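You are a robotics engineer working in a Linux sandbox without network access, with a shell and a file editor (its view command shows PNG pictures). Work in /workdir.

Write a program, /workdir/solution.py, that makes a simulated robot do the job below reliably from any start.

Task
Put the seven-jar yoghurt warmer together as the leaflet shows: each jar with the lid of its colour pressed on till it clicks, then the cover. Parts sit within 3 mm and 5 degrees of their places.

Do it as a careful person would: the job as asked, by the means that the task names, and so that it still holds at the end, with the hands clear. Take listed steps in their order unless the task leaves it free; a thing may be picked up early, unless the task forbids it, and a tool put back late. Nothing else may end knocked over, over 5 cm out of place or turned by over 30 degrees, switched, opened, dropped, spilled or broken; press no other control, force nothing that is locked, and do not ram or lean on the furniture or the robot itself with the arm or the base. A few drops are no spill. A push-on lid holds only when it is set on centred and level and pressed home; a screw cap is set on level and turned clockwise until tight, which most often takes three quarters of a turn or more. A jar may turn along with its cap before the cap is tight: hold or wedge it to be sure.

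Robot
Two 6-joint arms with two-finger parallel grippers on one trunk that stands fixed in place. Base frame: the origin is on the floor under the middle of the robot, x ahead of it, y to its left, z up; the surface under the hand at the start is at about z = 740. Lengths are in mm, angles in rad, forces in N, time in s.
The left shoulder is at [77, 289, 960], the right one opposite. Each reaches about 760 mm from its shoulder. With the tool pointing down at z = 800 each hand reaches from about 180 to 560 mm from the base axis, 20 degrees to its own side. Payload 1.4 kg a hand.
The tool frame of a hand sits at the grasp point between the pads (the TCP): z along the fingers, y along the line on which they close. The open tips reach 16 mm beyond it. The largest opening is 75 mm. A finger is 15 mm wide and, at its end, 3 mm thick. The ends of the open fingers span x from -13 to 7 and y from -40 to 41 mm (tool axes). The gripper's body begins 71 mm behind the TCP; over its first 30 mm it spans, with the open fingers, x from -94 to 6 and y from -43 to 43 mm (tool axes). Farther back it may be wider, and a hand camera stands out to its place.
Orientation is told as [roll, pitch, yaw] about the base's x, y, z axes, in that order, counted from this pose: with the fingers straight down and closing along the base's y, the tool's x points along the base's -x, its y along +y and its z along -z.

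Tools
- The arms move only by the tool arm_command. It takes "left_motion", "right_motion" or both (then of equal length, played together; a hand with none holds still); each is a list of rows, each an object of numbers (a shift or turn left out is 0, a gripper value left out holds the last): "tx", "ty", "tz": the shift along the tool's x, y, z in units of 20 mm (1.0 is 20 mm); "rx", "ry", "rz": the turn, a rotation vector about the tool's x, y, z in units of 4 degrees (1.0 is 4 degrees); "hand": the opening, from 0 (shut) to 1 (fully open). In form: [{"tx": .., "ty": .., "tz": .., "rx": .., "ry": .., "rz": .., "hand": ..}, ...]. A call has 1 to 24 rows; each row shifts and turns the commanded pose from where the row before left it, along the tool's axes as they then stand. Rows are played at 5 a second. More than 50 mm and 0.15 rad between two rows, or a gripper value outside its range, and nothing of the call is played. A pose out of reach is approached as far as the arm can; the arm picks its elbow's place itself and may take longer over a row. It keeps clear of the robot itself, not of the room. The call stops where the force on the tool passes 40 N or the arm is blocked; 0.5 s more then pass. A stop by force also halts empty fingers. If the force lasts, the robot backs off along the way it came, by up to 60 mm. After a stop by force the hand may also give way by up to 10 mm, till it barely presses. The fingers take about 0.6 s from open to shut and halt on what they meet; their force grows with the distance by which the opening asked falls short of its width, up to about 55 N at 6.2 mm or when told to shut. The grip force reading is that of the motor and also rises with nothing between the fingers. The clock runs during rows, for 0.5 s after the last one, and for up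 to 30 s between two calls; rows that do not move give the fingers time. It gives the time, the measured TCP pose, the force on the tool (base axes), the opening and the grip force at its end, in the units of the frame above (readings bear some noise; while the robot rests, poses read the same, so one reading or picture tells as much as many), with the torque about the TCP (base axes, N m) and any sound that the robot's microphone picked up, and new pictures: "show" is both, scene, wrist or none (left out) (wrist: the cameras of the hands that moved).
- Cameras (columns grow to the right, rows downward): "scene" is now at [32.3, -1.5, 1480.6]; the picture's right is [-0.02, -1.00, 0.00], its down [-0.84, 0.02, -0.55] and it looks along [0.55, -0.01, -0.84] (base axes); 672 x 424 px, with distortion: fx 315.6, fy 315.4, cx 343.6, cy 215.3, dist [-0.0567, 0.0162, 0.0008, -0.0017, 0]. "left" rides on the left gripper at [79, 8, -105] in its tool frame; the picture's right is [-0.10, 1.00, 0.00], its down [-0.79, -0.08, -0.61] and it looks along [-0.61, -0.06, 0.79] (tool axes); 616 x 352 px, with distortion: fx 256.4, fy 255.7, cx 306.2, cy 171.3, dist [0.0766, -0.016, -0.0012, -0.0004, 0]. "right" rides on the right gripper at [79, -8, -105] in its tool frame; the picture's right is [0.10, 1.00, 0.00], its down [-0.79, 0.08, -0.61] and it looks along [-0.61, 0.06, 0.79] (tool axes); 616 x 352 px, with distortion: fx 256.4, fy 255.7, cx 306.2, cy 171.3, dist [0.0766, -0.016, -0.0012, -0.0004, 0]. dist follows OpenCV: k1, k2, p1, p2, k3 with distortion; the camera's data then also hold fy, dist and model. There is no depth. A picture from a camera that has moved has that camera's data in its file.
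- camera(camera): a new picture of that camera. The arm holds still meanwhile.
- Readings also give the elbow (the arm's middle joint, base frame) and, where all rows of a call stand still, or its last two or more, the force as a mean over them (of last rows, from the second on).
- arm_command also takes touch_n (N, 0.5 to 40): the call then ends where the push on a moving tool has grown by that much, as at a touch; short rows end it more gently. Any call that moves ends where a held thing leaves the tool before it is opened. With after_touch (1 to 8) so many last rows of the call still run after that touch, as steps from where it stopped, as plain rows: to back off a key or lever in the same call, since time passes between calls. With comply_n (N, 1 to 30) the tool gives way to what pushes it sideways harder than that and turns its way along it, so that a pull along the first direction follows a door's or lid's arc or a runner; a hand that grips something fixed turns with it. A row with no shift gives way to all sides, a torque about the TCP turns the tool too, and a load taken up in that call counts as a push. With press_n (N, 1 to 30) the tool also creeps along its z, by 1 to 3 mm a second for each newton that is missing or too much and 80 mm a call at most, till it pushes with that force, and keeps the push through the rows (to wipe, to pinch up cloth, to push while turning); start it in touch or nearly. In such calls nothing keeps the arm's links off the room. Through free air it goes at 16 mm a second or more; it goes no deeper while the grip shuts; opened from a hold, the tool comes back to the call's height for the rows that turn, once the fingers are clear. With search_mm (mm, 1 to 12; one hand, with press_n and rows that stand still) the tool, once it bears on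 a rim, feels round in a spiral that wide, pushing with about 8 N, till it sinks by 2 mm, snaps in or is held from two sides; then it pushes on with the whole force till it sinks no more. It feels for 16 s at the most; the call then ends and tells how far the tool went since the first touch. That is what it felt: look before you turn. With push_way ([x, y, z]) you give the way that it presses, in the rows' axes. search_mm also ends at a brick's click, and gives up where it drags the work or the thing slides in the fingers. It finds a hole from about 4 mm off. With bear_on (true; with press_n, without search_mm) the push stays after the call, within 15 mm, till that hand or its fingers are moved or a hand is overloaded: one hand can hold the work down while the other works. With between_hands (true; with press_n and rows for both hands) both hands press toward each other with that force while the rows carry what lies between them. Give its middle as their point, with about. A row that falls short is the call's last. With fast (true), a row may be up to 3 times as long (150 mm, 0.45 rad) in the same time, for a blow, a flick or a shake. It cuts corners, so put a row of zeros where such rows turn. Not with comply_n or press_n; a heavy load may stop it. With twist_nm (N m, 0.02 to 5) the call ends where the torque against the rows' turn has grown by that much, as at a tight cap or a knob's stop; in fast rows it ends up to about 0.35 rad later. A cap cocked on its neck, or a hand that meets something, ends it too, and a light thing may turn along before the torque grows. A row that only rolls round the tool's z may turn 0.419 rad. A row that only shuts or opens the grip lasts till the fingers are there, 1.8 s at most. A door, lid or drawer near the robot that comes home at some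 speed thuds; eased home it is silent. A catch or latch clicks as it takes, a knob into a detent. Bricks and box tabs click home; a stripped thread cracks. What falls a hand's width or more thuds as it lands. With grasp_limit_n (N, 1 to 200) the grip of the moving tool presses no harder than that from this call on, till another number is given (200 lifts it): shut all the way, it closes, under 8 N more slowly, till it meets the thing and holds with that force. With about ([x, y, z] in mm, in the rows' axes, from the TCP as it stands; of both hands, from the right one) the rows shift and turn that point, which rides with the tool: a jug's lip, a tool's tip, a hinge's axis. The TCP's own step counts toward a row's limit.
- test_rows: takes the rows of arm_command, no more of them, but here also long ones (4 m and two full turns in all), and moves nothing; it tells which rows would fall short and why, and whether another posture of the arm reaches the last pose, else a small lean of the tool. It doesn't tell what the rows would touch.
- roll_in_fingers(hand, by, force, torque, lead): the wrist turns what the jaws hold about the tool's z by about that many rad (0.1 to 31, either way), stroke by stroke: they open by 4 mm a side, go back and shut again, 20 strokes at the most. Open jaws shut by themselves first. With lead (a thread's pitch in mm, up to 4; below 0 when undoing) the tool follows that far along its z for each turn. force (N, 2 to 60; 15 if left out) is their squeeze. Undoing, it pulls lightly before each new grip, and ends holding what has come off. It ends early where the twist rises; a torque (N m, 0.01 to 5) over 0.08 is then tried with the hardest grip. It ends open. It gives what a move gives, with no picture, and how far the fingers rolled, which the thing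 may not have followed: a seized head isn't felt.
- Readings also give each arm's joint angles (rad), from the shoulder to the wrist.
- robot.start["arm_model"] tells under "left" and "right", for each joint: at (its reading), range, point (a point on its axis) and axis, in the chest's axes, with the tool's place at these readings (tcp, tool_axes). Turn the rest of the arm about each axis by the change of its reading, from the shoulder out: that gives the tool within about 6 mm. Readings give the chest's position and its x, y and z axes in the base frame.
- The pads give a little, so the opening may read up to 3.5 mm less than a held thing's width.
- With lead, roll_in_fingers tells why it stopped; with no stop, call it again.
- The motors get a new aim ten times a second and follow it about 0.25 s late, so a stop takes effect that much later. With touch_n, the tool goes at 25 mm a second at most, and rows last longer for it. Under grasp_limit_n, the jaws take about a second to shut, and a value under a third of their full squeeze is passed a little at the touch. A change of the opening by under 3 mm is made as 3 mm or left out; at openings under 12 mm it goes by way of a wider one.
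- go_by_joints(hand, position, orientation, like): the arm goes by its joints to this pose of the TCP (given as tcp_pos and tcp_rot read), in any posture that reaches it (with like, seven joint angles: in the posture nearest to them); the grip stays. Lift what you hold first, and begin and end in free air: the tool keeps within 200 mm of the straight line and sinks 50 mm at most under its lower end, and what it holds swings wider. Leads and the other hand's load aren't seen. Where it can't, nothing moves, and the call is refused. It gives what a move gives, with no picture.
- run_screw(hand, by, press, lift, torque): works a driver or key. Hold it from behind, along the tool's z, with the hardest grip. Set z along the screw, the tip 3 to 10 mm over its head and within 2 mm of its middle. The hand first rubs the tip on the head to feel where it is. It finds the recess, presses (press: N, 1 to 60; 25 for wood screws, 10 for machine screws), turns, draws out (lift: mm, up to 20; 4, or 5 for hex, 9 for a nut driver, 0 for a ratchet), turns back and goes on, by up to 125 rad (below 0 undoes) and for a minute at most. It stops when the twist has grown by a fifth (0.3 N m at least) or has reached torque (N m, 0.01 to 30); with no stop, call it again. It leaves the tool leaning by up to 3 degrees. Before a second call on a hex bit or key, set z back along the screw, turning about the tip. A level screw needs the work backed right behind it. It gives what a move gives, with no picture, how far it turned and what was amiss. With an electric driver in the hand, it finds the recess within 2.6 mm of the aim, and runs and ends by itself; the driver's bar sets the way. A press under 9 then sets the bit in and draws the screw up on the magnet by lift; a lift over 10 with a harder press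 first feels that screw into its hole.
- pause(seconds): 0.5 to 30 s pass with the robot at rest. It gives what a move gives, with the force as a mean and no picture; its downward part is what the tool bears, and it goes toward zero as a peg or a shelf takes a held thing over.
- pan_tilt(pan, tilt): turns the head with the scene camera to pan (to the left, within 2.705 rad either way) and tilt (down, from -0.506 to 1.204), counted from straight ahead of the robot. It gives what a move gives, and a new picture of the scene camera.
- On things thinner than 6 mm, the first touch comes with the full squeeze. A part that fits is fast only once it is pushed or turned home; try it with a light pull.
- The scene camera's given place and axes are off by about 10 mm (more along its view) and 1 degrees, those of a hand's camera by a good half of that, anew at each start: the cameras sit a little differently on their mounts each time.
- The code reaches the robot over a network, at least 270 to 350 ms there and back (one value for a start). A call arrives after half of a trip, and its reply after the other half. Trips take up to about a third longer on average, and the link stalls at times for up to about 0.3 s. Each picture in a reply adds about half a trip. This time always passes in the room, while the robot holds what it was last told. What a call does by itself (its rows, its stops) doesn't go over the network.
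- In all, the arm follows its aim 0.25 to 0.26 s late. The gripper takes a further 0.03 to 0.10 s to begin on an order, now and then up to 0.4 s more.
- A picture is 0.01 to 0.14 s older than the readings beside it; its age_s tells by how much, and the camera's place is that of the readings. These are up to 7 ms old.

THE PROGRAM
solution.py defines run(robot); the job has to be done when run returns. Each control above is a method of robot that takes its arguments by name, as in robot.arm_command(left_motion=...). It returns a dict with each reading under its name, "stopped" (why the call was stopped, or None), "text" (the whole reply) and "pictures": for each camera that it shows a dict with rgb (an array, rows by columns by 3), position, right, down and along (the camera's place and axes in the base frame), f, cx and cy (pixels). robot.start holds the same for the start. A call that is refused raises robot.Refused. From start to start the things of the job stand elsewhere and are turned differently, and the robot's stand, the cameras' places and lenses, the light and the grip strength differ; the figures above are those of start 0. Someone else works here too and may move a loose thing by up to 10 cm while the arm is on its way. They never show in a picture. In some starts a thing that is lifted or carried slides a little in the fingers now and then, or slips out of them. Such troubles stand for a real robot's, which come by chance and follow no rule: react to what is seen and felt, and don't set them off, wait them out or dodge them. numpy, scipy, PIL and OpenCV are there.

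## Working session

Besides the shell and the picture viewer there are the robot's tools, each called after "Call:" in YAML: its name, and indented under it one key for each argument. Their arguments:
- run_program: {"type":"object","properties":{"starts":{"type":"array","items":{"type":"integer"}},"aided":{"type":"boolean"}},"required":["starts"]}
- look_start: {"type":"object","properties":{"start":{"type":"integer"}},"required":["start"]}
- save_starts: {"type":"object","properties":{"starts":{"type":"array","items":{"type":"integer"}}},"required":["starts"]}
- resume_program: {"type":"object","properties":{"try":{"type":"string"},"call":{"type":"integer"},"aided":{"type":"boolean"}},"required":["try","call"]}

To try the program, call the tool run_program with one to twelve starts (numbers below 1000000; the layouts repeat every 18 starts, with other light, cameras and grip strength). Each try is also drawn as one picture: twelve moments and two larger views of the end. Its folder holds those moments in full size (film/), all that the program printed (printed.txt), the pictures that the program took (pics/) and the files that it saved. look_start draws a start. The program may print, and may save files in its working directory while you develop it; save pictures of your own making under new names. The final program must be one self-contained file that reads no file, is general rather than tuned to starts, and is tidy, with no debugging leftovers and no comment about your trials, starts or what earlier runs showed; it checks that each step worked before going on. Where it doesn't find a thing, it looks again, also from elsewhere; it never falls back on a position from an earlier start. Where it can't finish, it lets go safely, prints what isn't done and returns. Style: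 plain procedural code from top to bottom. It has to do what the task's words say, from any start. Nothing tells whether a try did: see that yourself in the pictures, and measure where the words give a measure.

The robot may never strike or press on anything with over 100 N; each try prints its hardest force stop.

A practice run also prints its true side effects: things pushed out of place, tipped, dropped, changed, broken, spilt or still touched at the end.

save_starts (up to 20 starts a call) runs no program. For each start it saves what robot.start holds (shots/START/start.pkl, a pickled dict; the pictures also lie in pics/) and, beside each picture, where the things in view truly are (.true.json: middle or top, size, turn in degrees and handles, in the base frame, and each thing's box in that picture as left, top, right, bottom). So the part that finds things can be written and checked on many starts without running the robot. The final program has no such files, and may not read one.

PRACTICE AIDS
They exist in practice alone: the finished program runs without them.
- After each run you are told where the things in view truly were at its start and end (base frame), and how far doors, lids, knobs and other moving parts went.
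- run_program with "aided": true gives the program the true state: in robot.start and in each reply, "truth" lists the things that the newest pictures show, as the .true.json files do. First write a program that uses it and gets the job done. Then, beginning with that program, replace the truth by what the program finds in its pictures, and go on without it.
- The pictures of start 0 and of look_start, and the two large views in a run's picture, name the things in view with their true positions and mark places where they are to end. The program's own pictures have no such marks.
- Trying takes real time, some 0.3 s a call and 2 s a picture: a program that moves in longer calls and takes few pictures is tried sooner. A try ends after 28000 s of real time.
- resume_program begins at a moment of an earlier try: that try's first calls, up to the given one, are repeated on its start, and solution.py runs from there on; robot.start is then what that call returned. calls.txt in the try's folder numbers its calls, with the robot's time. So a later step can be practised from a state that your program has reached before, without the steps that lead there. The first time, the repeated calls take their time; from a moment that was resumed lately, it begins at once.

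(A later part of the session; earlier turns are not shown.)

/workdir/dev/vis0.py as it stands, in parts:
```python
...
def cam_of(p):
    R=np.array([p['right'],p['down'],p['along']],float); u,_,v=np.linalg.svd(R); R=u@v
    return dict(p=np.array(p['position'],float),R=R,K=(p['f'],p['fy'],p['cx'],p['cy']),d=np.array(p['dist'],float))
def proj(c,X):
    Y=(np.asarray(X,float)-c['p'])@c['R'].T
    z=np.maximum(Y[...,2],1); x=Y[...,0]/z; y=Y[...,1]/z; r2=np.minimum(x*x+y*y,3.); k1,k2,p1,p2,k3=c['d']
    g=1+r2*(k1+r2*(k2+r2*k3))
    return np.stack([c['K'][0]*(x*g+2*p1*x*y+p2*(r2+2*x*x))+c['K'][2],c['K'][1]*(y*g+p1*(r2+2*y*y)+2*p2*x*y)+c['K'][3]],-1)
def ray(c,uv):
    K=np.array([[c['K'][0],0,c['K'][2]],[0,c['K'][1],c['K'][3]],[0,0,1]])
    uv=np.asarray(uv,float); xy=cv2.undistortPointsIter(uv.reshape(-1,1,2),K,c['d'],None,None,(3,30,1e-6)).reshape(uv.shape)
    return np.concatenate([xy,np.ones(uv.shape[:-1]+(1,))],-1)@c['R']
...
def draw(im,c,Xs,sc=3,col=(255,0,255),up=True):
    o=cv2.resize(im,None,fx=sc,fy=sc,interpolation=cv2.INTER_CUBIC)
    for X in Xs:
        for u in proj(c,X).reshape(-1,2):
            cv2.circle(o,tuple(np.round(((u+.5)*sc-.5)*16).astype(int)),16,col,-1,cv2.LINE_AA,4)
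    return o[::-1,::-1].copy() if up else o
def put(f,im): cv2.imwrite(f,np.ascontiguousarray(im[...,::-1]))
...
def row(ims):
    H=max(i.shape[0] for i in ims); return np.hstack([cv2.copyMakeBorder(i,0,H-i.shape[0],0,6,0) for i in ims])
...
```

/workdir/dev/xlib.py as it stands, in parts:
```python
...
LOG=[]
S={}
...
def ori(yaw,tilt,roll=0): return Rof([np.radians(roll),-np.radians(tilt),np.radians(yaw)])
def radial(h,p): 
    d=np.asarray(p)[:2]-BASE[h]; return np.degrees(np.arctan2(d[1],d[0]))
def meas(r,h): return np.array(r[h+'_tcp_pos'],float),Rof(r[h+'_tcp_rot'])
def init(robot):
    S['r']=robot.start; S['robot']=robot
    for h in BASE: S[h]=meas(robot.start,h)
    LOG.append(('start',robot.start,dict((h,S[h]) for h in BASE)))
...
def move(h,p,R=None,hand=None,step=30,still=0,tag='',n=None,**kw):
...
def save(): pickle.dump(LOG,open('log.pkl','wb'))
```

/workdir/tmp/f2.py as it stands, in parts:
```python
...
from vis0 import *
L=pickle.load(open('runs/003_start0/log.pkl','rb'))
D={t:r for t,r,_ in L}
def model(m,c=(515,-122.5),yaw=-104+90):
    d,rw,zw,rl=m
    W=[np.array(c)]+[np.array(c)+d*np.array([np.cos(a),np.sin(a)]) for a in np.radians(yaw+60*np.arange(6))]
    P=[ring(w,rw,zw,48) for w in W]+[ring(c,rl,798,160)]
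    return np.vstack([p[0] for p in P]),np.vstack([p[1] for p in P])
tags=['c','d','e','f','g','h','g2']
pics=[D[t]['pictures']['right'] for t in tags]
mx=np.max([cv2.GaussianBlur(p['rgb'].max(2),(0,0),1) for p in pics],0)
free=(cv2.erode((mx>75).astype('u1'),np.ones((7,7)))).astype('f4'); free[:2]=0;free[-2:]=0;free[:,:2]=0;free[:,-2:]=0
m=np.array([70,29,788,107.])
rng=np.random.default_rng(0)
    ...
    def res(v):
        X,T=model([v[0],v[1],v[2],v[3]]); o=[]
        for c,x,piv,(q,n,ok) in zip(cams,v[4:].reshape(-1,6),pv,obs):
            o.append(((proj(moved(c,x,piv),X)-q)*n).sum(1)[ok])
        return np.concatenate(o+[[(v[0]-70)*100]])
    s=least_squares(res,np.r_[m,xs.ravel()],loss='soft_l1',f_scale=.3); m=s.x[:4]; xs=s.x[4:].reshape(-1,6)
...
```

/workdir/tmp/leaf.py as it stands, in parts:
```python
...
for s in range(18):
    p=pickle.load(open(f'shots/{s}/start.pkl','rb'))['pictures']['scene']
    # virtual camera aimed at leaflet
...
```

View /workdir/tmp/a.png

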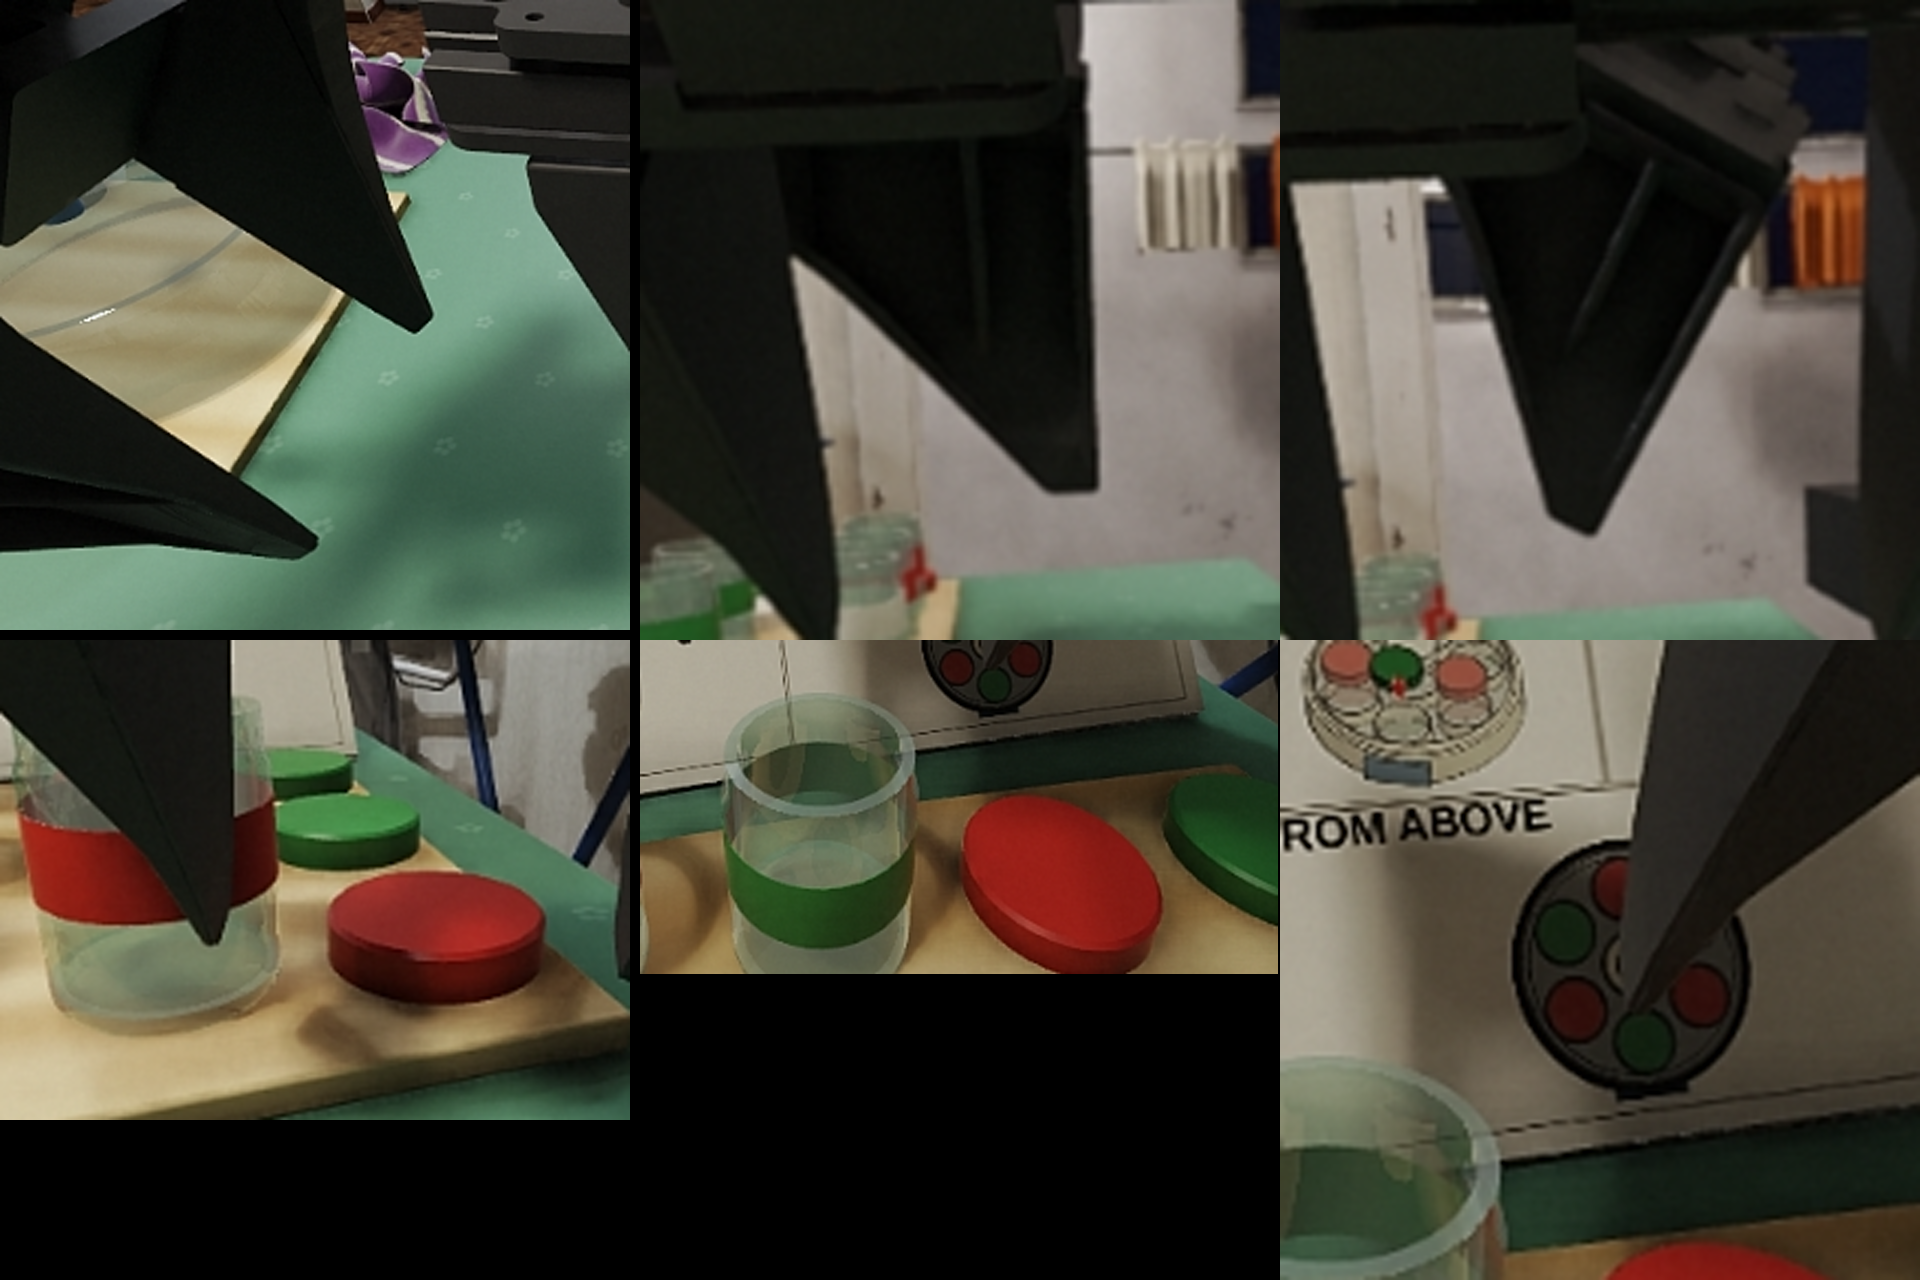

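```bash
cd /workdir; cat > tmp/f4.py <<'E'
import sys; sys.path.insert(0,'dev')
from vis0 import *
from xlib import meas
L=pickle.load(open('runs/004_start0/log.pkl','rb'))
D={t:r for t,r,_ in L}
def up(u,v): return np.array([615-u,351-v])
for tag,pts,o in [('side1',[(1098,490),(1048,492),(792,253),(1086,90),(1082,5)],(640,190,50)),('side2',[(1593,535),(1549,511),(1485,300),(1445,178),(1790,170)],(1280,220,40))]:
    r=D[tag]; c=cam_of(r['pictures']['left']); p,R=meas(r,'right')
    for u,v in pts:
        d=ray(c,up((u-o[0]+.5)/4-.5+o[1],(v+.5)/4-.5+o[2])); t=(p-c['p'])@R[:,1]/(d@R[:,1]); print(tag,(R.T@(c['p']+t*d-p)).round(1))
# finger tips in start pictures
ims=[]
for s in range(18):
    d=pickle.load(open(f'shots/{s}/start.pkl','rb'))
    for h in ['right','left']:
        p=d['pictures'][h]; c=cam_of(p); t,R=meas(d,h)
        X=np.array([[x,y,16] for x in (6,-2) for y in (-40.5,-37.5,37.5,40.5)])@R.T+t
        if s<9: ims.append(draw(p['rgb'],c,[X],2)[330:490,440:860])
        if s<2: print(h,(R.T@(c['p']-t)).round(1),(c['R']@R).round(3).tolist(),p['f'],p['fy'],p['cx'],p['cy'],p['dist'])
put('tmp/a.png',np.vstack([np.hstack(ims[i:i+4]) for i in range(0,16,4)]))
E
python3 tmp/f4.py
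```

```text
Traceback (most recent call last):
  File "/workdir/tmp/f4.py", line 8, in <module>
    r=D[tag]; c=cam_of(r['pictures']['left']); p,R=meas(r,'right')
                                                   ~~~~^^^^^^^^^^^
  File "/workdir/dev/xlib.py", line 11, in meas
    def meas(r,h): return np.array(r[h+'_tcp_pos'],float),Rof(r[h+'_tcp_rot'])
                                   ~^^^^^^^^^^^^^^
KeyError: 'right_tcp_pos'
```

View /workdir/tmp/a.png

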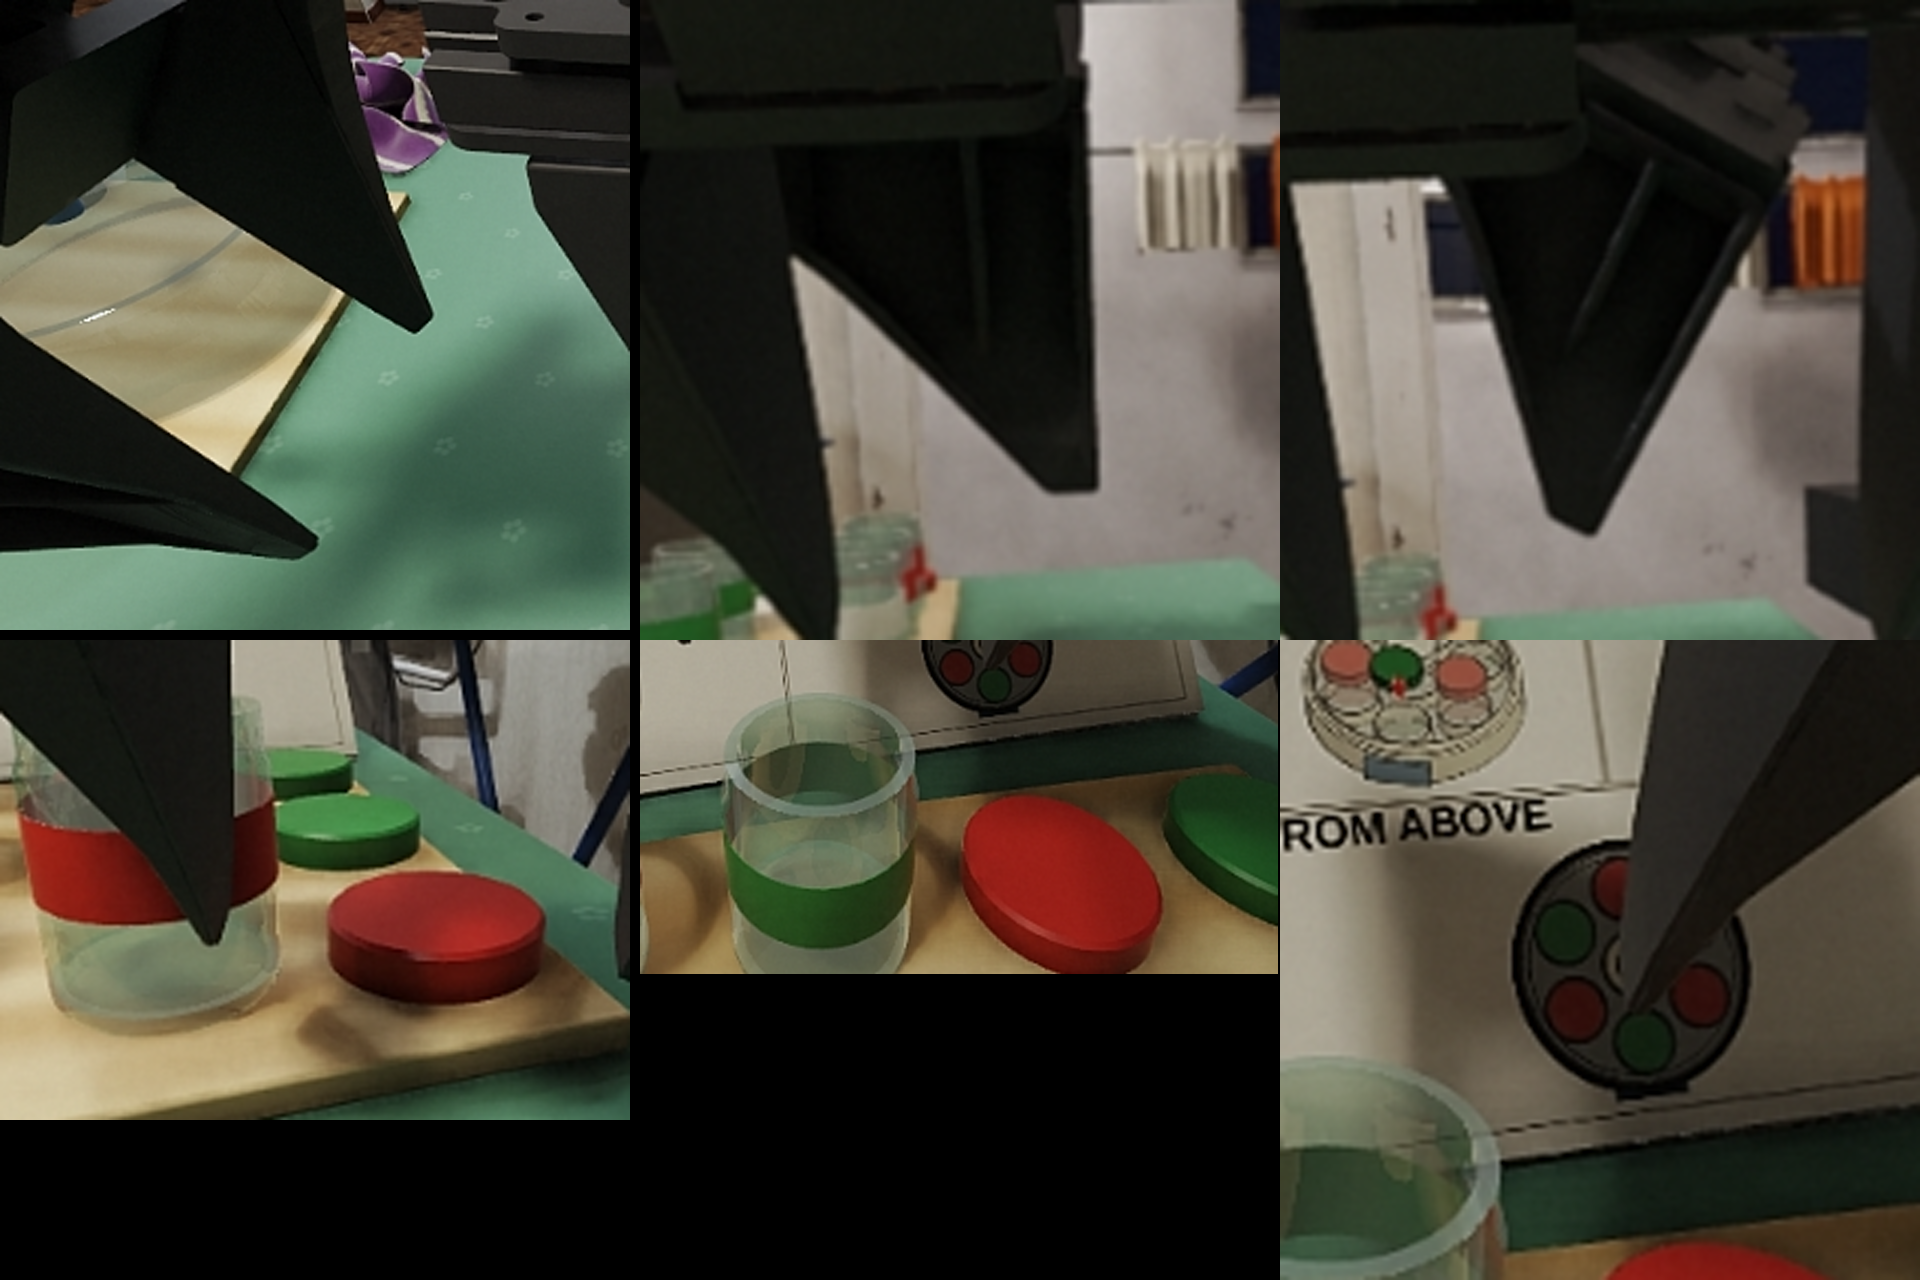

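```bash
cd /workdir; rm -f tmp/a.png; sed -i "s/p,R=meas(r,'right')/p,R=meas(D['R1' if tag=='side1' else 'R2'],'right')/" tmp/f4.py; python3 tmp/f4.py
```

```text
side1 [4.7 0.  4.3]
side1 [-6.2  0.   3.9]
side1 [-54.4   0.  -49.5]
side1 [  8.4   0.  -78.6]
side1 [  8.8  -0.  -94.9]
side2 [0.4 0.  4.8]
side2 [-10.4   0.    4.1]
side2 [-41.2   0.  -30.2]
side2 [-58.5   0.  -48.6]
side2 [  4.6  -0.  -82.3]
right [  79.6   -7.9 -104.5] [[0.097, 0.995, -0.001], [-0.787, 0.076, -0.613], [-0.61, 0.06, 0.79]] 256.4 255.7 306.2 171.3 [ 0.0766 -0.016  -0.0012 -0.0004  0.    ]
left [  79.     8.3 -105.1] [[-0.099, 0.995, 0.0], [-0.786, -0.078, -0.613], [-0.61, -0.061, 0.79]] 256.4 255.7 306.2 171.3 [ 0.0766 -0.016  -0.0012 -0.0004  0.    ]
right [  78.6   -8.  -104.3] [[0.099, 0.995, -0.001], [-0.788, 0.078, -0.611], [-0.608, 0.061, 0.791]] 256.4 255.7 306.2 171.3 [ 0.0766 -0.016  -0.0012 -0.0004  0.    ]
left [  79.7    7.  -105.2] [[-0.096, 0.995, -0.001], [-0.788, -0.076, -0.611], [-0.608, -0.058, 0.791]] 256.4 255.7 306.2 171.3 [ 0.0766 -0.016  -0.0012 -0.0004  0.    ]
```

View /workdir/tmp/a.png

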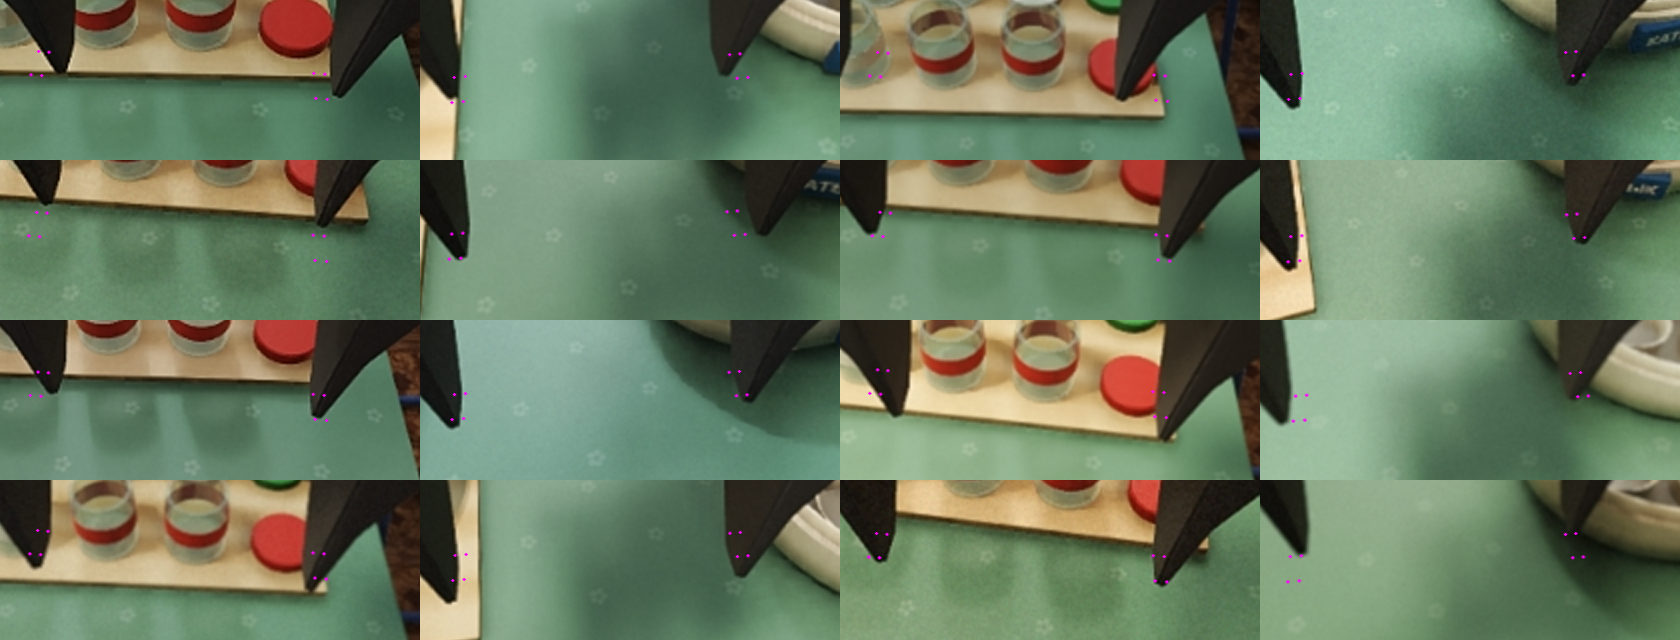

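```bash
cd /workdir; rm -f tmp/a.png; cat > tmp/f5.py <<'E'
import sys; sys.path.insert(0,'dev')
from vis0 import *
L=pickle.load(open('runs/004_start0/log.pkl','rb'))
D={t:r for t,r,_ in L}
L=pickle.load(open('runs/003_start0/log.pkl','rb'))
E={t:r for t,r,_ in L}
def f(im,x0,x1): 
    im=np.uint8(255*np.clip(im/160.,0,1)**.7)[::-1,::-1][0:230,x0:x1]; return cv2.resize(im,None,fx=3,fy=3,interpolation=cv2.INTER_CUBIC)
put('tmp/a.png',row([f(D['R3']['pictures']['right']['rgb'],120,560),f(D['R1']['pictures']['right']['rgb'],230,420)]))
E
python3 tmp/f5.py
```

```text
(no output)
```

View /workdir/tmp/a.png

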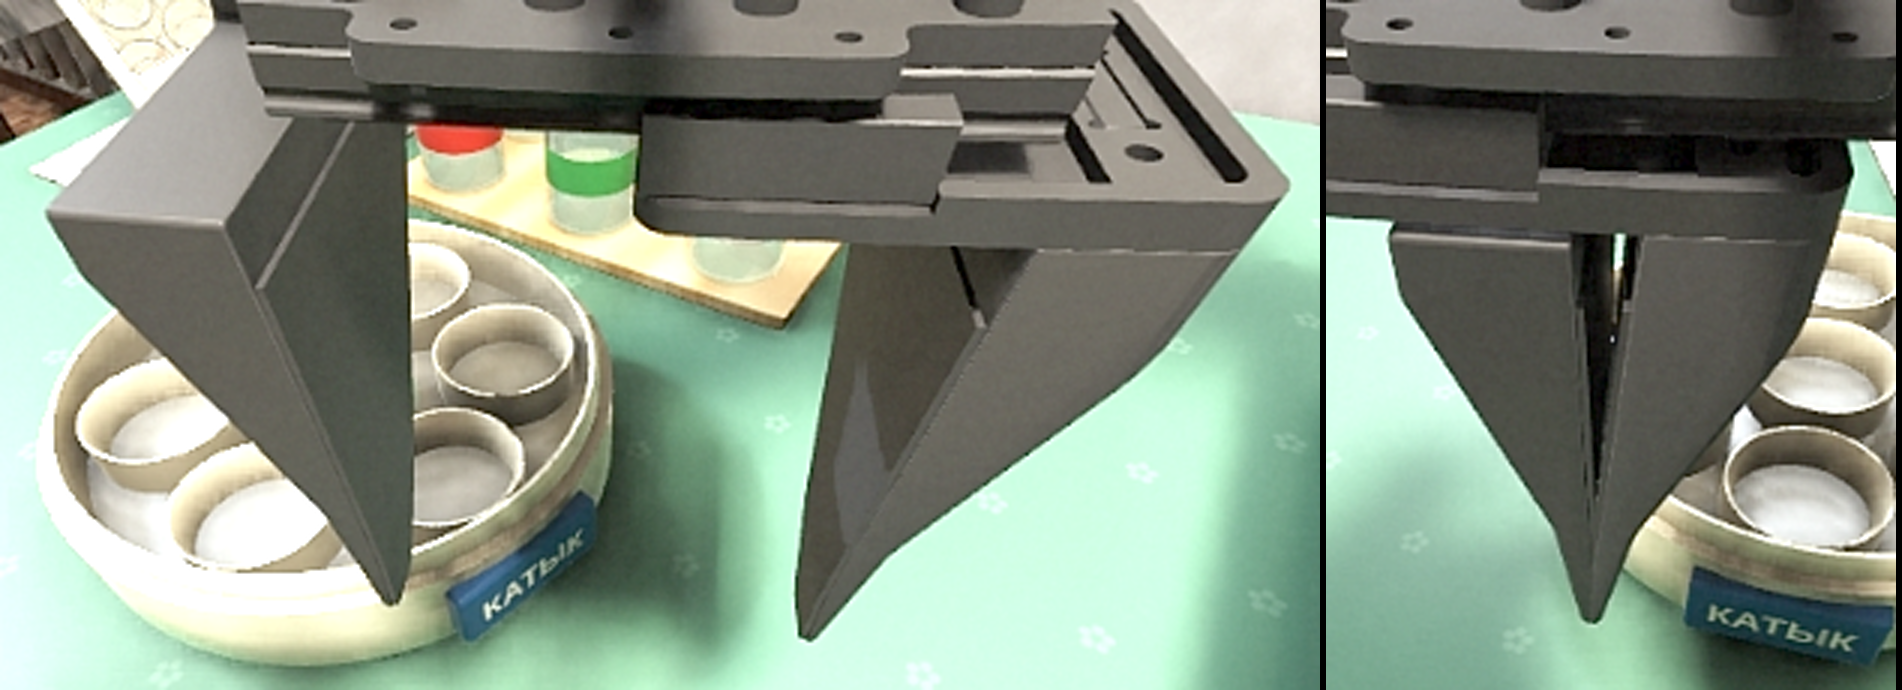

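```bash
cd /workdir; rm -f tmp/a.png; cat > tmp/f6.py <<'E'
import sys; sys.path.insert(0,'dev')
from vis0 import *
Rc=np.array([[0.098,0.995,0],[-0.787,0.0775,-0.612],[-0.609,0.060,0.791]]); u,_,v=np.linalg.svd(Rc); Rc=u@v
c=dict(p=np.array([79.,-8,-105]),R=Rc,K=(256.4,255.7,306.2,171.3),d=np.array([0.0766,-0.016,-0.0012,-0.0004,0]))
def px(u,v,x0): return np.array([615-((u+.5)/3-.5+x0),351-((v+.5)/3-.5)])
for n,sg,o,k in [('tip',1,(393,604),(1589,622)),('kink',1,(325,507),(1554,524)),('up',1,(83,280),(1399,295)),('topo',1,(47,212),(1391,230)),('topi',1,(222,220),(1570,238)),('pad',1,(258,287),(1578,305)),
   ('tip',-1,(808,638),(1596,622)),('kink',-1,(888,555),(1634,536)),('up',-1,(1160,352),(1805,335)),('base',-1,(1288,183),(1852,170)),('pad',-1,(983,325),(1624,308))]:
    a=px(*o,120);b=px(k[0]-1326,k[1],230)
    s=least_squares(lambda X:np.r_[proj(c,X+[0,sg*37.5,0])-a,proj(c,X)-b],[0,0,0.]); print(n,sg,s.x.round(1),abs(s.fun).max().round(2))
# inner silhouette on plane
for sg,pts in [(1,[(403,595),(412,530),(412,400),(408,200)]),(-1,[(798,625),(796,595),(808,500),(828,370),(846,250)])]:
    for p in pts:
        d=ray(c,px(*p,120)); y=sg*37.5-4.2; print(sg,(c['p']+d*(y-c['p'][1])/d[1]).round(1))
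# tips over all starts
for h,sg in [('right',1),('left',-1)]:
  M=np.diag([1,sg,1]); ch=dict(c,p=c['p']*[1,sg,1],R=np.diag([sg,1,1])@Rc@M); out=[]
  for s in range(18):
    p=pickle.load(open(f'shots/{s}/start.pkl','rb'))['pictures'][h]; t=[]
    for y in (38.3,-38.3):
        u=np.round(proj(ch,[6.3,y,16])).astype(int); w=p['rgb'][u[1]-25:u[1]+40,u[0]-30:u[0]+30].max(2).astype('f4')
        w=cv2.resize(w,None,fx=4,fy=4,interpolation=cv2.INTER_CUBIC); m=(w<70).astype('u1'); m=cv2.morphologyEx(m,cv2.MORPH_OPEN,np.ones((7,7)))
        n,l,st,_=cv2.connectedComponentsWithStats(m); k=1+st[1:,4].argmax(); yy,xx=np.nonzero(l==k); top=yy<=yy.min()+2
        t.append([u[0]-30+(xx[top].mean()+.5)/4-.5,u[1]-25+yy.min()/4-.5])
    t=np.array(t); r=least_squares(lambda X:(proj(ch,np.array([X+[0,38.3,0],X-[0,38.3,0]]))-t).ravel(),[0,0,0.]); out.append(np.r_[r.x,abs(r.fun).max()])
  out=np.array(out); print(h,out.round(1).tolist()); print(np.median(out,0))
E
python3 tmp/f6.py
```

```text
tip 1 [ 3.8 -5.4 16.5] 0.25
kink 1 [  3.    1.  -10.2] 0.14
up 1 [  3.7  18.7 -50.7] 1.49
topo 1 [  4.1  17.9 -59.1] 1.32
topi 1 [  4.6  -1.3 -59.9] 0.86
pad 1 [  4.3  -2.3 -51.6] 0.64
tip -1 [ 3.6 -6.6 16.6] 0.35
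kink -1 [  4.5 -11.7 -10.8] 0.04
up -1 [  2.2 -28.7 -47.9] 0.25
base -1 [  2.1 -28.3 -66.7] 0.78
pad -1 [  5.8  -7.5 -52.9] 0.0
1 [-3.5 33.3 24.4]
1 [-15.7  33.3  18.6]
1 [-31.3  33.3  -2.6]
1 [-50.7  33.3 -32.2]
-1 [  2.9 -41.7  13.3]
-1 [ -3.1 -41.7  12.6]
-1 [-14.6 -41.7  -0.5]
-1 [-28.1 -41.7 -18.6]
-1 [-40.1 -41.7 -33.3]
right [[0.3, -8.1, 23.4, 0.7], [9.5, 10.1, 12.0, 0.4], [6.4, -5.6, 0.4, 0.7], [10.0, -0.8, 7.8, 0.1], [1.5, -1.7, 21.5, 0.4], [7.2, -3.8, 24.1, 0.5], [7.6, 1.1, 19.9, 1.2], [7.5, -1.0, 15.9, 0.0], [9.7, -2.6, 2.9, 0.5], [7.6, -6.7, 5.2, 1.3], [11.0, -4.1, 19.1, 0.2], [14.7, 3.0, 14.6, 0.4], [5.6, -0.2, 7.7, 0.5], [2.6, -0.9, 20.0, 0.0], [11.6, 0.8, 9.6, 0.0], [6.1, -1.9, 8.6, 0.0], [4.4, -5.6, 9.6, 0.9], [10.6, 3.3, 8.2, 1.0]]
[ 7.52453444 -1.37405179 10.79188278  0.4387636 ]
left [[3.3, 2.8, 18.8, 0.5], [11.3, 0.7, 14.7, 4.7], [15.2, -3.6, 2.2, 2.6], [10.8, 1.4, 11.7, 0.2], [11.6, 0.1, 9.9, 0.5], [20.4, -1.7, -4.7, 3.7], [13.3, 1.7, 14.1, 0.1], [12.7, -2.9, 9.8, 19.1], [15.8, 2.4, 8.3, 17.9], [24.3, -2.4, -7.6, 16.1], [6.8, 2.7, 14.7, 0.0], [5.1, 5.9, 20.4, 0.7], [14.6, 9.9, 9.5, 17.5], [20.7, 0.5, 5.2, 12.7], [18.7, 2.3, 5.0, 8.8], [15.6, -0.5, 7.2, 0.5], [14.6, -3.2, 16.6, 12.7], [16.0, 0.0, 9.9, 5.5]]
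[14.59804119  0.60357039  9.85724398  4.1953928 ]
```

```bash
cd /workdir; cat >> dev/xlib.py <<'E'
def T_of(p,R):
    T=np.eye(4); T[:3,:3]=R; T[:3,3]=p; return T
def fk(model,q,chest=np.array([0,0,960.])):
    T=np.eye(4); ax=[];pt=[]
    for a,p,d in zip(np.array(model['axis']),np.array(model['point']),np.array(q)-model['at']):
        ax.append(T[:3,:3]@a); pt.append(T[:3,:3]@p+T[:3,3]+chest)
        Q=Rot.from_rotvec(a*d).as_matrix(); T=T@T_of(p-Q@p,Q)
    T=T@T_of(model['tcp'],np.array(model['tool_axes']).T); T[:3,3]+=chest
    ax=np.array(ax); J=np.vstack([np.cross(ax,T[:3,3]-np.array(pt)).T,ax.T])
    return T,J
def ik(model,q,p,R,n=30):
    q=np.array(q,float)
    for _ in range(n):
        T,J=fk(model,q); e=np.r_[p-T[:3,3],Rot.from_matrix(R@T[:3,:3].T).as_rotvec()*200]; J=J*np.array([1,1,1,200,200,200])[:,None]
        q+=np.clip(np.linalg.solve(J.T@J+25*np.eye(7),J.T@e),-.3,.3); rg=np.array(model['range']); q=np.clip(q,rg[:,0],rg[:,1])
    return q,np.linalg.norm(e)
E
cat > tmp/k1.py <<'E'
import sys; sys.path.insert(0,'dev')
from xlib import *
np.set_printoptions(suppress=True,linewidth=160)
for run in ['003_start0','004_start0']:
  L=pickle.load(open(f'runs/{run}/log.pkl','rb')); M=L[0][1]['arm_model']['right']
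  for t,r,c in L[1:]:
    if 'right_tcp_pos' not in r or t[0] in 'Ll': continue
    q=np.array(r['right_joint angles']); T,J=fk(M,q); p,R=meas(r,'right')
    e=np.r_[c['right'][0]-p,Rot.from_matrix(c['right'][1]@R.T).as_rotvec()]; dq=np.linalg.pinv(J)@e
    tau=J[:3].T@np.array(r['right_ft_force'])/1000+J[3:].T@np.array(r['right_moment'])
    if t!='s' or run=='003_start0' and r['time']<30: print(t.ljust(4),'fkerr',(T[:3,3]-p).round(1),'dq mrad',(dq*1000).round()[[0,1,3,4,5,6]],'tau',tau.round(2)[[0,1,3,4,5,6]])
E
python3 tmp/k1.py; sed -i 's/m=np.array(\[70,29,788,107.\])/m=np.array([72,30.3,790.6,108.4])/; s/(v\[0\]-70)/(v[0]-72)/' tmp/f2.py; cat >> tmp/f2.py <<'E'
from xlib import meas
for t,x,c,piv in zip(tags,xs,cams,pv):
    p,R=meas(D[t],'right'); print(t,'tool frame',(R.T@x[:3]).round(2),(R.T@x[3:]).round(2))
E
python3 tmp/f2.py | tail -15
```

```text
a    fkerr [-0.1 -0.2  0.1] dq mrad [ 2.  5. -6.  2.  4.  4.] tau [ 0.12  0.29  0.69  0.39 -0.06 -0.02]
b    fkerr [ 0.   0.2 -0.3] dq mrad [  4.   8. -16.   9.   3.  10.] tau [ 0.11  0.35  1.02  0.78 -0.06  0.02]
b2   fkerr [ 0.3  0.  -0.1] dq mrad [ 1. -4. -0. -2.  1.  5.] tau [ 0.1  -0.25 -0.52 -0.33 -0.04 -0.02]
c    fkerr [ 0.2 -0.7 -0.1] dq mrad [-1.  1. -3.  4.  0.  4.] tau [ 0.13  0.26  0.97  0.76 -0.06  0.02]
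d    fkerr [-0.1 -0.1  0. ] dq mrad [ 0. -2.  4.  3. -0.  7.] tau [-0.1   0.49  1.15  1.02  0.03 -0.05]
e    fkerr [ 0.4 -0.4 -0. ] dq mrad [ 1. -8. 14. -4. -0.  5.] tau [-0.13  0.19  0.8   0.87  0.06 -0.08]
f    fkerr [ 0.3 -0.3  0.3] dq mrad [-1. -1. -6.  6. -1. -3.] tau [ 0.31  0.22  0.42  0.33 -0.12 -0.01]
g    fkerr [-0.1  0.1 -0.3] dq mrad [ 0. -3.  0.  2.  3.  2.] tau [-0.01 -0.24 -0.97 -0.72  0.01 -0.  ]
h    fkerr [-0.  -0.1  0. ] dq mrad [-1.  4. -7.  6.  0. -3.] tau [ 0.36  0.87  1.64  1.34 -0.08  0.03]
g2   fkerr [-0.1 -0.6 -0.5] dq mrad [-2.  1. -4.  3.  0.  0.] tau [-0.06  0.07 -0.65 -0.58 -0.   -0.  ]
s    fkerr [ 0.1  0.1 -0.2] dq mrad [ 0.  4. -5.  5.  2.  0.] tau [-0.13  0.35  0.41  0.21  0.03  0.01]
s    fkerr [-0.4  0.3 -0.6] dq mrad [ 1.  5. -6.  7.  2.  0.] tau [-0.24  0.59  0.84  0.45  0.08 -0.  ]
s    fkerr [-0.1  0.2  0.2] dq mrad [  1.   7. -10.   8.   1.  -1.] tau [-0.03 -0.53 -0.19  0.07  0.04  0.03]
s    fkerr [ 0.1 -0.3 -0. ] dq mrad [ 1.  4. -5.  7. -0. -0.] tau [ 0.29  0.65  1.41  0.95 -0.14  0.05]
s    fkerr [0.1 0.1 0.2] dq mrad [ 1.  2. -1.  4. -2. -3.] tau [-0.44  0.21  0.52  0.35  0.14 -0.04]
s    fkerr [ 0.4 -0.4  0.2] dq mrad [ 1.  1. -3.  2. -0. -1.] tau [ 0.19 -0.24 -0.87 -0.67 -0.1   0.04]
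s    fkerr [ 0.1  0.2 -0.1] dq mrad [ 2. -3.  2. -1.  1.  1.] tau [ 0.08 -0.17 -0.44 -0.31 -0.04  0.04]
s    fkerr [-0.3  0.1 -0.5] dq mrad [ 2. -4.  2. -2.  1.  1.] tau [-0.29 -0.   -0.5  -0.43  0.08 -0.01]
s    fkerr [-0.1  0.4 -0.1] dq mrad [ 2. -1. -1.  1.  2.  3.] tau [ 0.18 -0.2  -0.74 -0.57 -0.07  0.  ]
shut fkerr [-0.2 -0.  -0.2] dq mrad [-1.  2.  1. -3. -2.  3.] tau [-0.22 -0.08  0.26  0.25  0.04 -0.01]
half fkerr [-0.2  0.1 -0.2] dq mrad [ 0.  3. -1. -1. -1.  4.] tau [-0.1   0.12  0.11  0.05  0.04 -0.  ]
a    fkerr [-0.4  0.1  0.1] dq mrad [ 1.  5. -9.  7. -1. -1.] tau [ 0.01  0.12  0.42  0.29  0.   -0.  ]
R0   fkerr [-0.4  0.2 -0.3] dq mrad [ 1.  5. -5. -1.  2.  4.] tau [-0.02  0.08  0.06 -0.06  0.03 -0.01]
R1   fkerr [-0.2 -0.3 -0.3] dq mrad [ 4.  3. -4.  3.  7. 10.] tau [-0.21  0.2   0.46  0.31  0.09 -0.1 ]
R2   fkerr [ 0.2 -0.3 -0. ] dq mrad [-1. -0.  1. -6.  0. -1.] tau [ 0.15  0.19 -0.18 -0.27 -0.09  0.04]
R3   fkerr [-0.1 -0.1  0.1] dq mrad [ 1.  3. -1. -2. -0.  2.] tau [-0.05 -0.13  0.08  0.19  0.02 -0.05]
R0   fkerr [-0.2 -0.  -0.2] dq mrad [ -1.   4. -12.  11.  -3.  -6.] tau [-0.33 -0.22 -0.63 -0.4   0.14 -0.02]
j0   fkerr [-0.4  0.3  0. ] dq mrad [ 2. -9. 12. -9. -0. -0.] tau [ 0.11 -0.46 -0.22  0.11  0.01  0.02]
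j1   fkerr [0.3 0.1 0.3] dq mrad [ -4.   8.  15.  15. 160. -63.] tau [-0.1  -8.39 -3.45  0.09 -2.19  0.53]
j2   fkerr [-0.6 -0.1 -0.3] dq mrad [-3. -1.  4. 11. -2. -3.] tau [ 0.13  0.03  0.53  0.32 -0.08  0.05]
j3   fkerr [ 0.3  0.  -0.5] dq mrad [ 0.  6. -4. -1.  0. -1.] tau [-0.05 -0.07  0.26  0.23  0.03 -0.01]
j4   fkerr [-0.2 -0.1  0.3] dq mrad [ 1. -3. -2.  5.  1.  1.] tau [ 0.06  0.38  0.29  0.05  0.01 -0.01]
j5   fkerr [0.1 0.3 0.1] dq mrad [ 6. -4.  5. -1.  8.  8.] tau [-0.18 -0.78 -1.14 -0.52  0.1  -0.03]
j6   fkerr [ 0.1 -0.1 -0.2] dq mrad [ 3. -7. 10. -4.  5.  6.] tau [ 0.18  0.29  0.93  0.65 -0.07 -0.04]
j7   fkerr [0.  0.2 0.1] dq mrad [  3. -11.  13.   0.  -0.  -4.] tau [-0.44  0.75  1.53  1.4   0.16 -0.03]
j8   fkerr [-0.4 -0.4  0.2] dq mrad [ 1. -1. -2.  2.  2.  0.] tau [ 0.07  1.09  1.79  1.49 -0.01  0.01]
[ 72.    30.3  790.56 108.44] 0.13202873229550321 2433
c [-5.94  6.7   3.46  1.31 -0.86 -3.87] [ 347.9 -234.6 1003.8] [ 338.1 -225.3 1005.4]
d [-5.51  5.2   3.79  1.37 -0.56 -3.93] [ 389.1 -174.9  963.7] [ 380.3 -167.1  966. ]
e [-5.07  4.01  3.73  1.31 -0.45 -4.13] [ 409.6 -164.5  933.6] [ 401.3 -157.5  936. ]
f [-7.09  4.93  3.67  2.14  0.04 -3.48] [ 416.9 -163.8  938.3] [ 407.4 -156.   940.5]
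g [-8.53  4.35  3.45  2.75  0.37 -2.87] [ 403.5 -169.8  913.7] [ 393.  -162.5  915.6]
h [-8.64  4.74  3.39  2.74  0.28 -2.8 ] [ 469.6 -147.1  915.4] [ 459.  -139.5  917.1]
g2 [-7.44  3.09  2.98  2.71  0.32 -3.09] [ 402.7 -169.9  914.3] [ 393.  -163.4  915.7]
c tool frame [ 3.24  8.34 -3.47] [-0.92 -1.26  3.88]
d tool frame [ 3.33  6.8  -3.8 ] [-1.07 -1.    3.93]
e tool frame [ 3.36  5.52 -3.74] [-1.06 -0.88  4.13]
f tool frame [ 3.88  7.05 -4.83] [-1.06 -0.69  3.89]
g tool frame [ 4.14  7.03 -6.08] [-1.06 -0.61  3.8 ]
h tool frame [ 4.14  7.4  -6.04] [-1.03 -0.67  3.73]
g2 tool frame [ 3.84  5.46 -5.41] [-0.9  -0.63  3.97]
```

```bash
cd /workdir; cat >> dev/xlib.py <<'E'
def Tx(x): return T_of(x[:3],Rot.from_rotvec(np.radians(x[3:])).as_matrix())
EE={'right':Tx([1.7,.4,-4.9,-1.03,-.65,3.85])@Tx([1.5,0,16,0,0,0])}
def tip(h): return T_of(*meas(S['r'],h))@EE[h]
def tmove(h,p,R,**kw):
    T=T_of(p,R)@np.linalg.inv(EE[h]); r=move(h,T[:3,3],T[:3,:3],**kw)
    if r['stopped']: S[h]=meas(r,h)
    ex=[l for l in r['text'].split('\n') if ':' not in l or not l.startswith(('left','right','chest','head','time'))]
    print('      tip',tip(h)[:3,3].round(1),'grip',r[h+'_gripper_force'],ex)
    return r
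def truth(r,name,near):
    c=[t for t in r['truth'] if name in t['name']]
    if not c: print('      truth: none'); return
    t=min(c,key=lambda t:np.linalg.norm(np.array(t['centre'][:2])-near[:2])); print('      truth',t['name'],t['centre'],'tilt',t['tilt'],t['foot_top_z']); return t
E
cat > dev/e3.py <<'E'
def run(robot):
    init(robot); h='right'; up=np.array([0,0,1.])
    try:
        move('left',[250,330,1000],ori(0,0),tag='L')
        J=np.array([425,-343,790.]); R=ori(radial(h,J),28)
        tmove(h,J+up*110-[60,0,0],R,tag='pre',show='wrist')
        tmove(h,J+up*45,R,tag='pre',show='wrist')
        tmove(h,J,R,tag='down',step=15,show='wrist')
        r=tmove(h,J,R,tag='grip',hand=0,still=3,show='wrist'); truth(r,'white banded',J)
        r=tmove(h,J+up*85,R,tag='lift',show='wrist'); truth(r,'white banded',J)
        W=np.array([515,-122.5,810.]); R=ori(radial(h,W),28)
        r=tmove(h,W+up*65,R,tag='over',show='both'); truth(r,'white banded',W)
        for off in [(0,0),(0,2.5),(0,4),(0,-4),(4,0),(-4,0),(0,0)]:
            P=W+[*off,0]
            r=tmove(h,P+up*28,R,tag=f'above{off}',show='wrist'); truth(r,'white banded',W)
            r=tmove(h,P-up*5,R,tag='in',step=4,touch_n=8,show='wrist'); truth(r,'white banded',W); truth(r,'jar warmer',W)
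            if off!=(0,0) or len(LOG)<15: tmove(h,tip(h)[:3,3]*[1,1,0]+up*840,R,tag='out')
        P=tip(h)[:3,3]
        r=tmove(h,P,R,tag='open',hand=62/75,still=3,show='wrist'); truth(r,'white banded',W)
        r=tmove(h,P+up*70,R,tag='away',show='wrist'); truth(r,'white banded',W)
        J=np.array([520,-577,754.3]); R=ori(radial(h,J)-8,30)
        tmove(h,[*J[:2],880],R,tag='pre',hand=1,show='wrist')
        J=np.array([425,-577,754.3]); R=ori(radial(h,J)+30,30)
        tmove(h,[*J[:2],880],R,tag='pre',hand=1,show='wrist')
    finally:
        save()
E
cat dev/xlib.py dev/e3.py > solution.py
```

```text
(no output)
```

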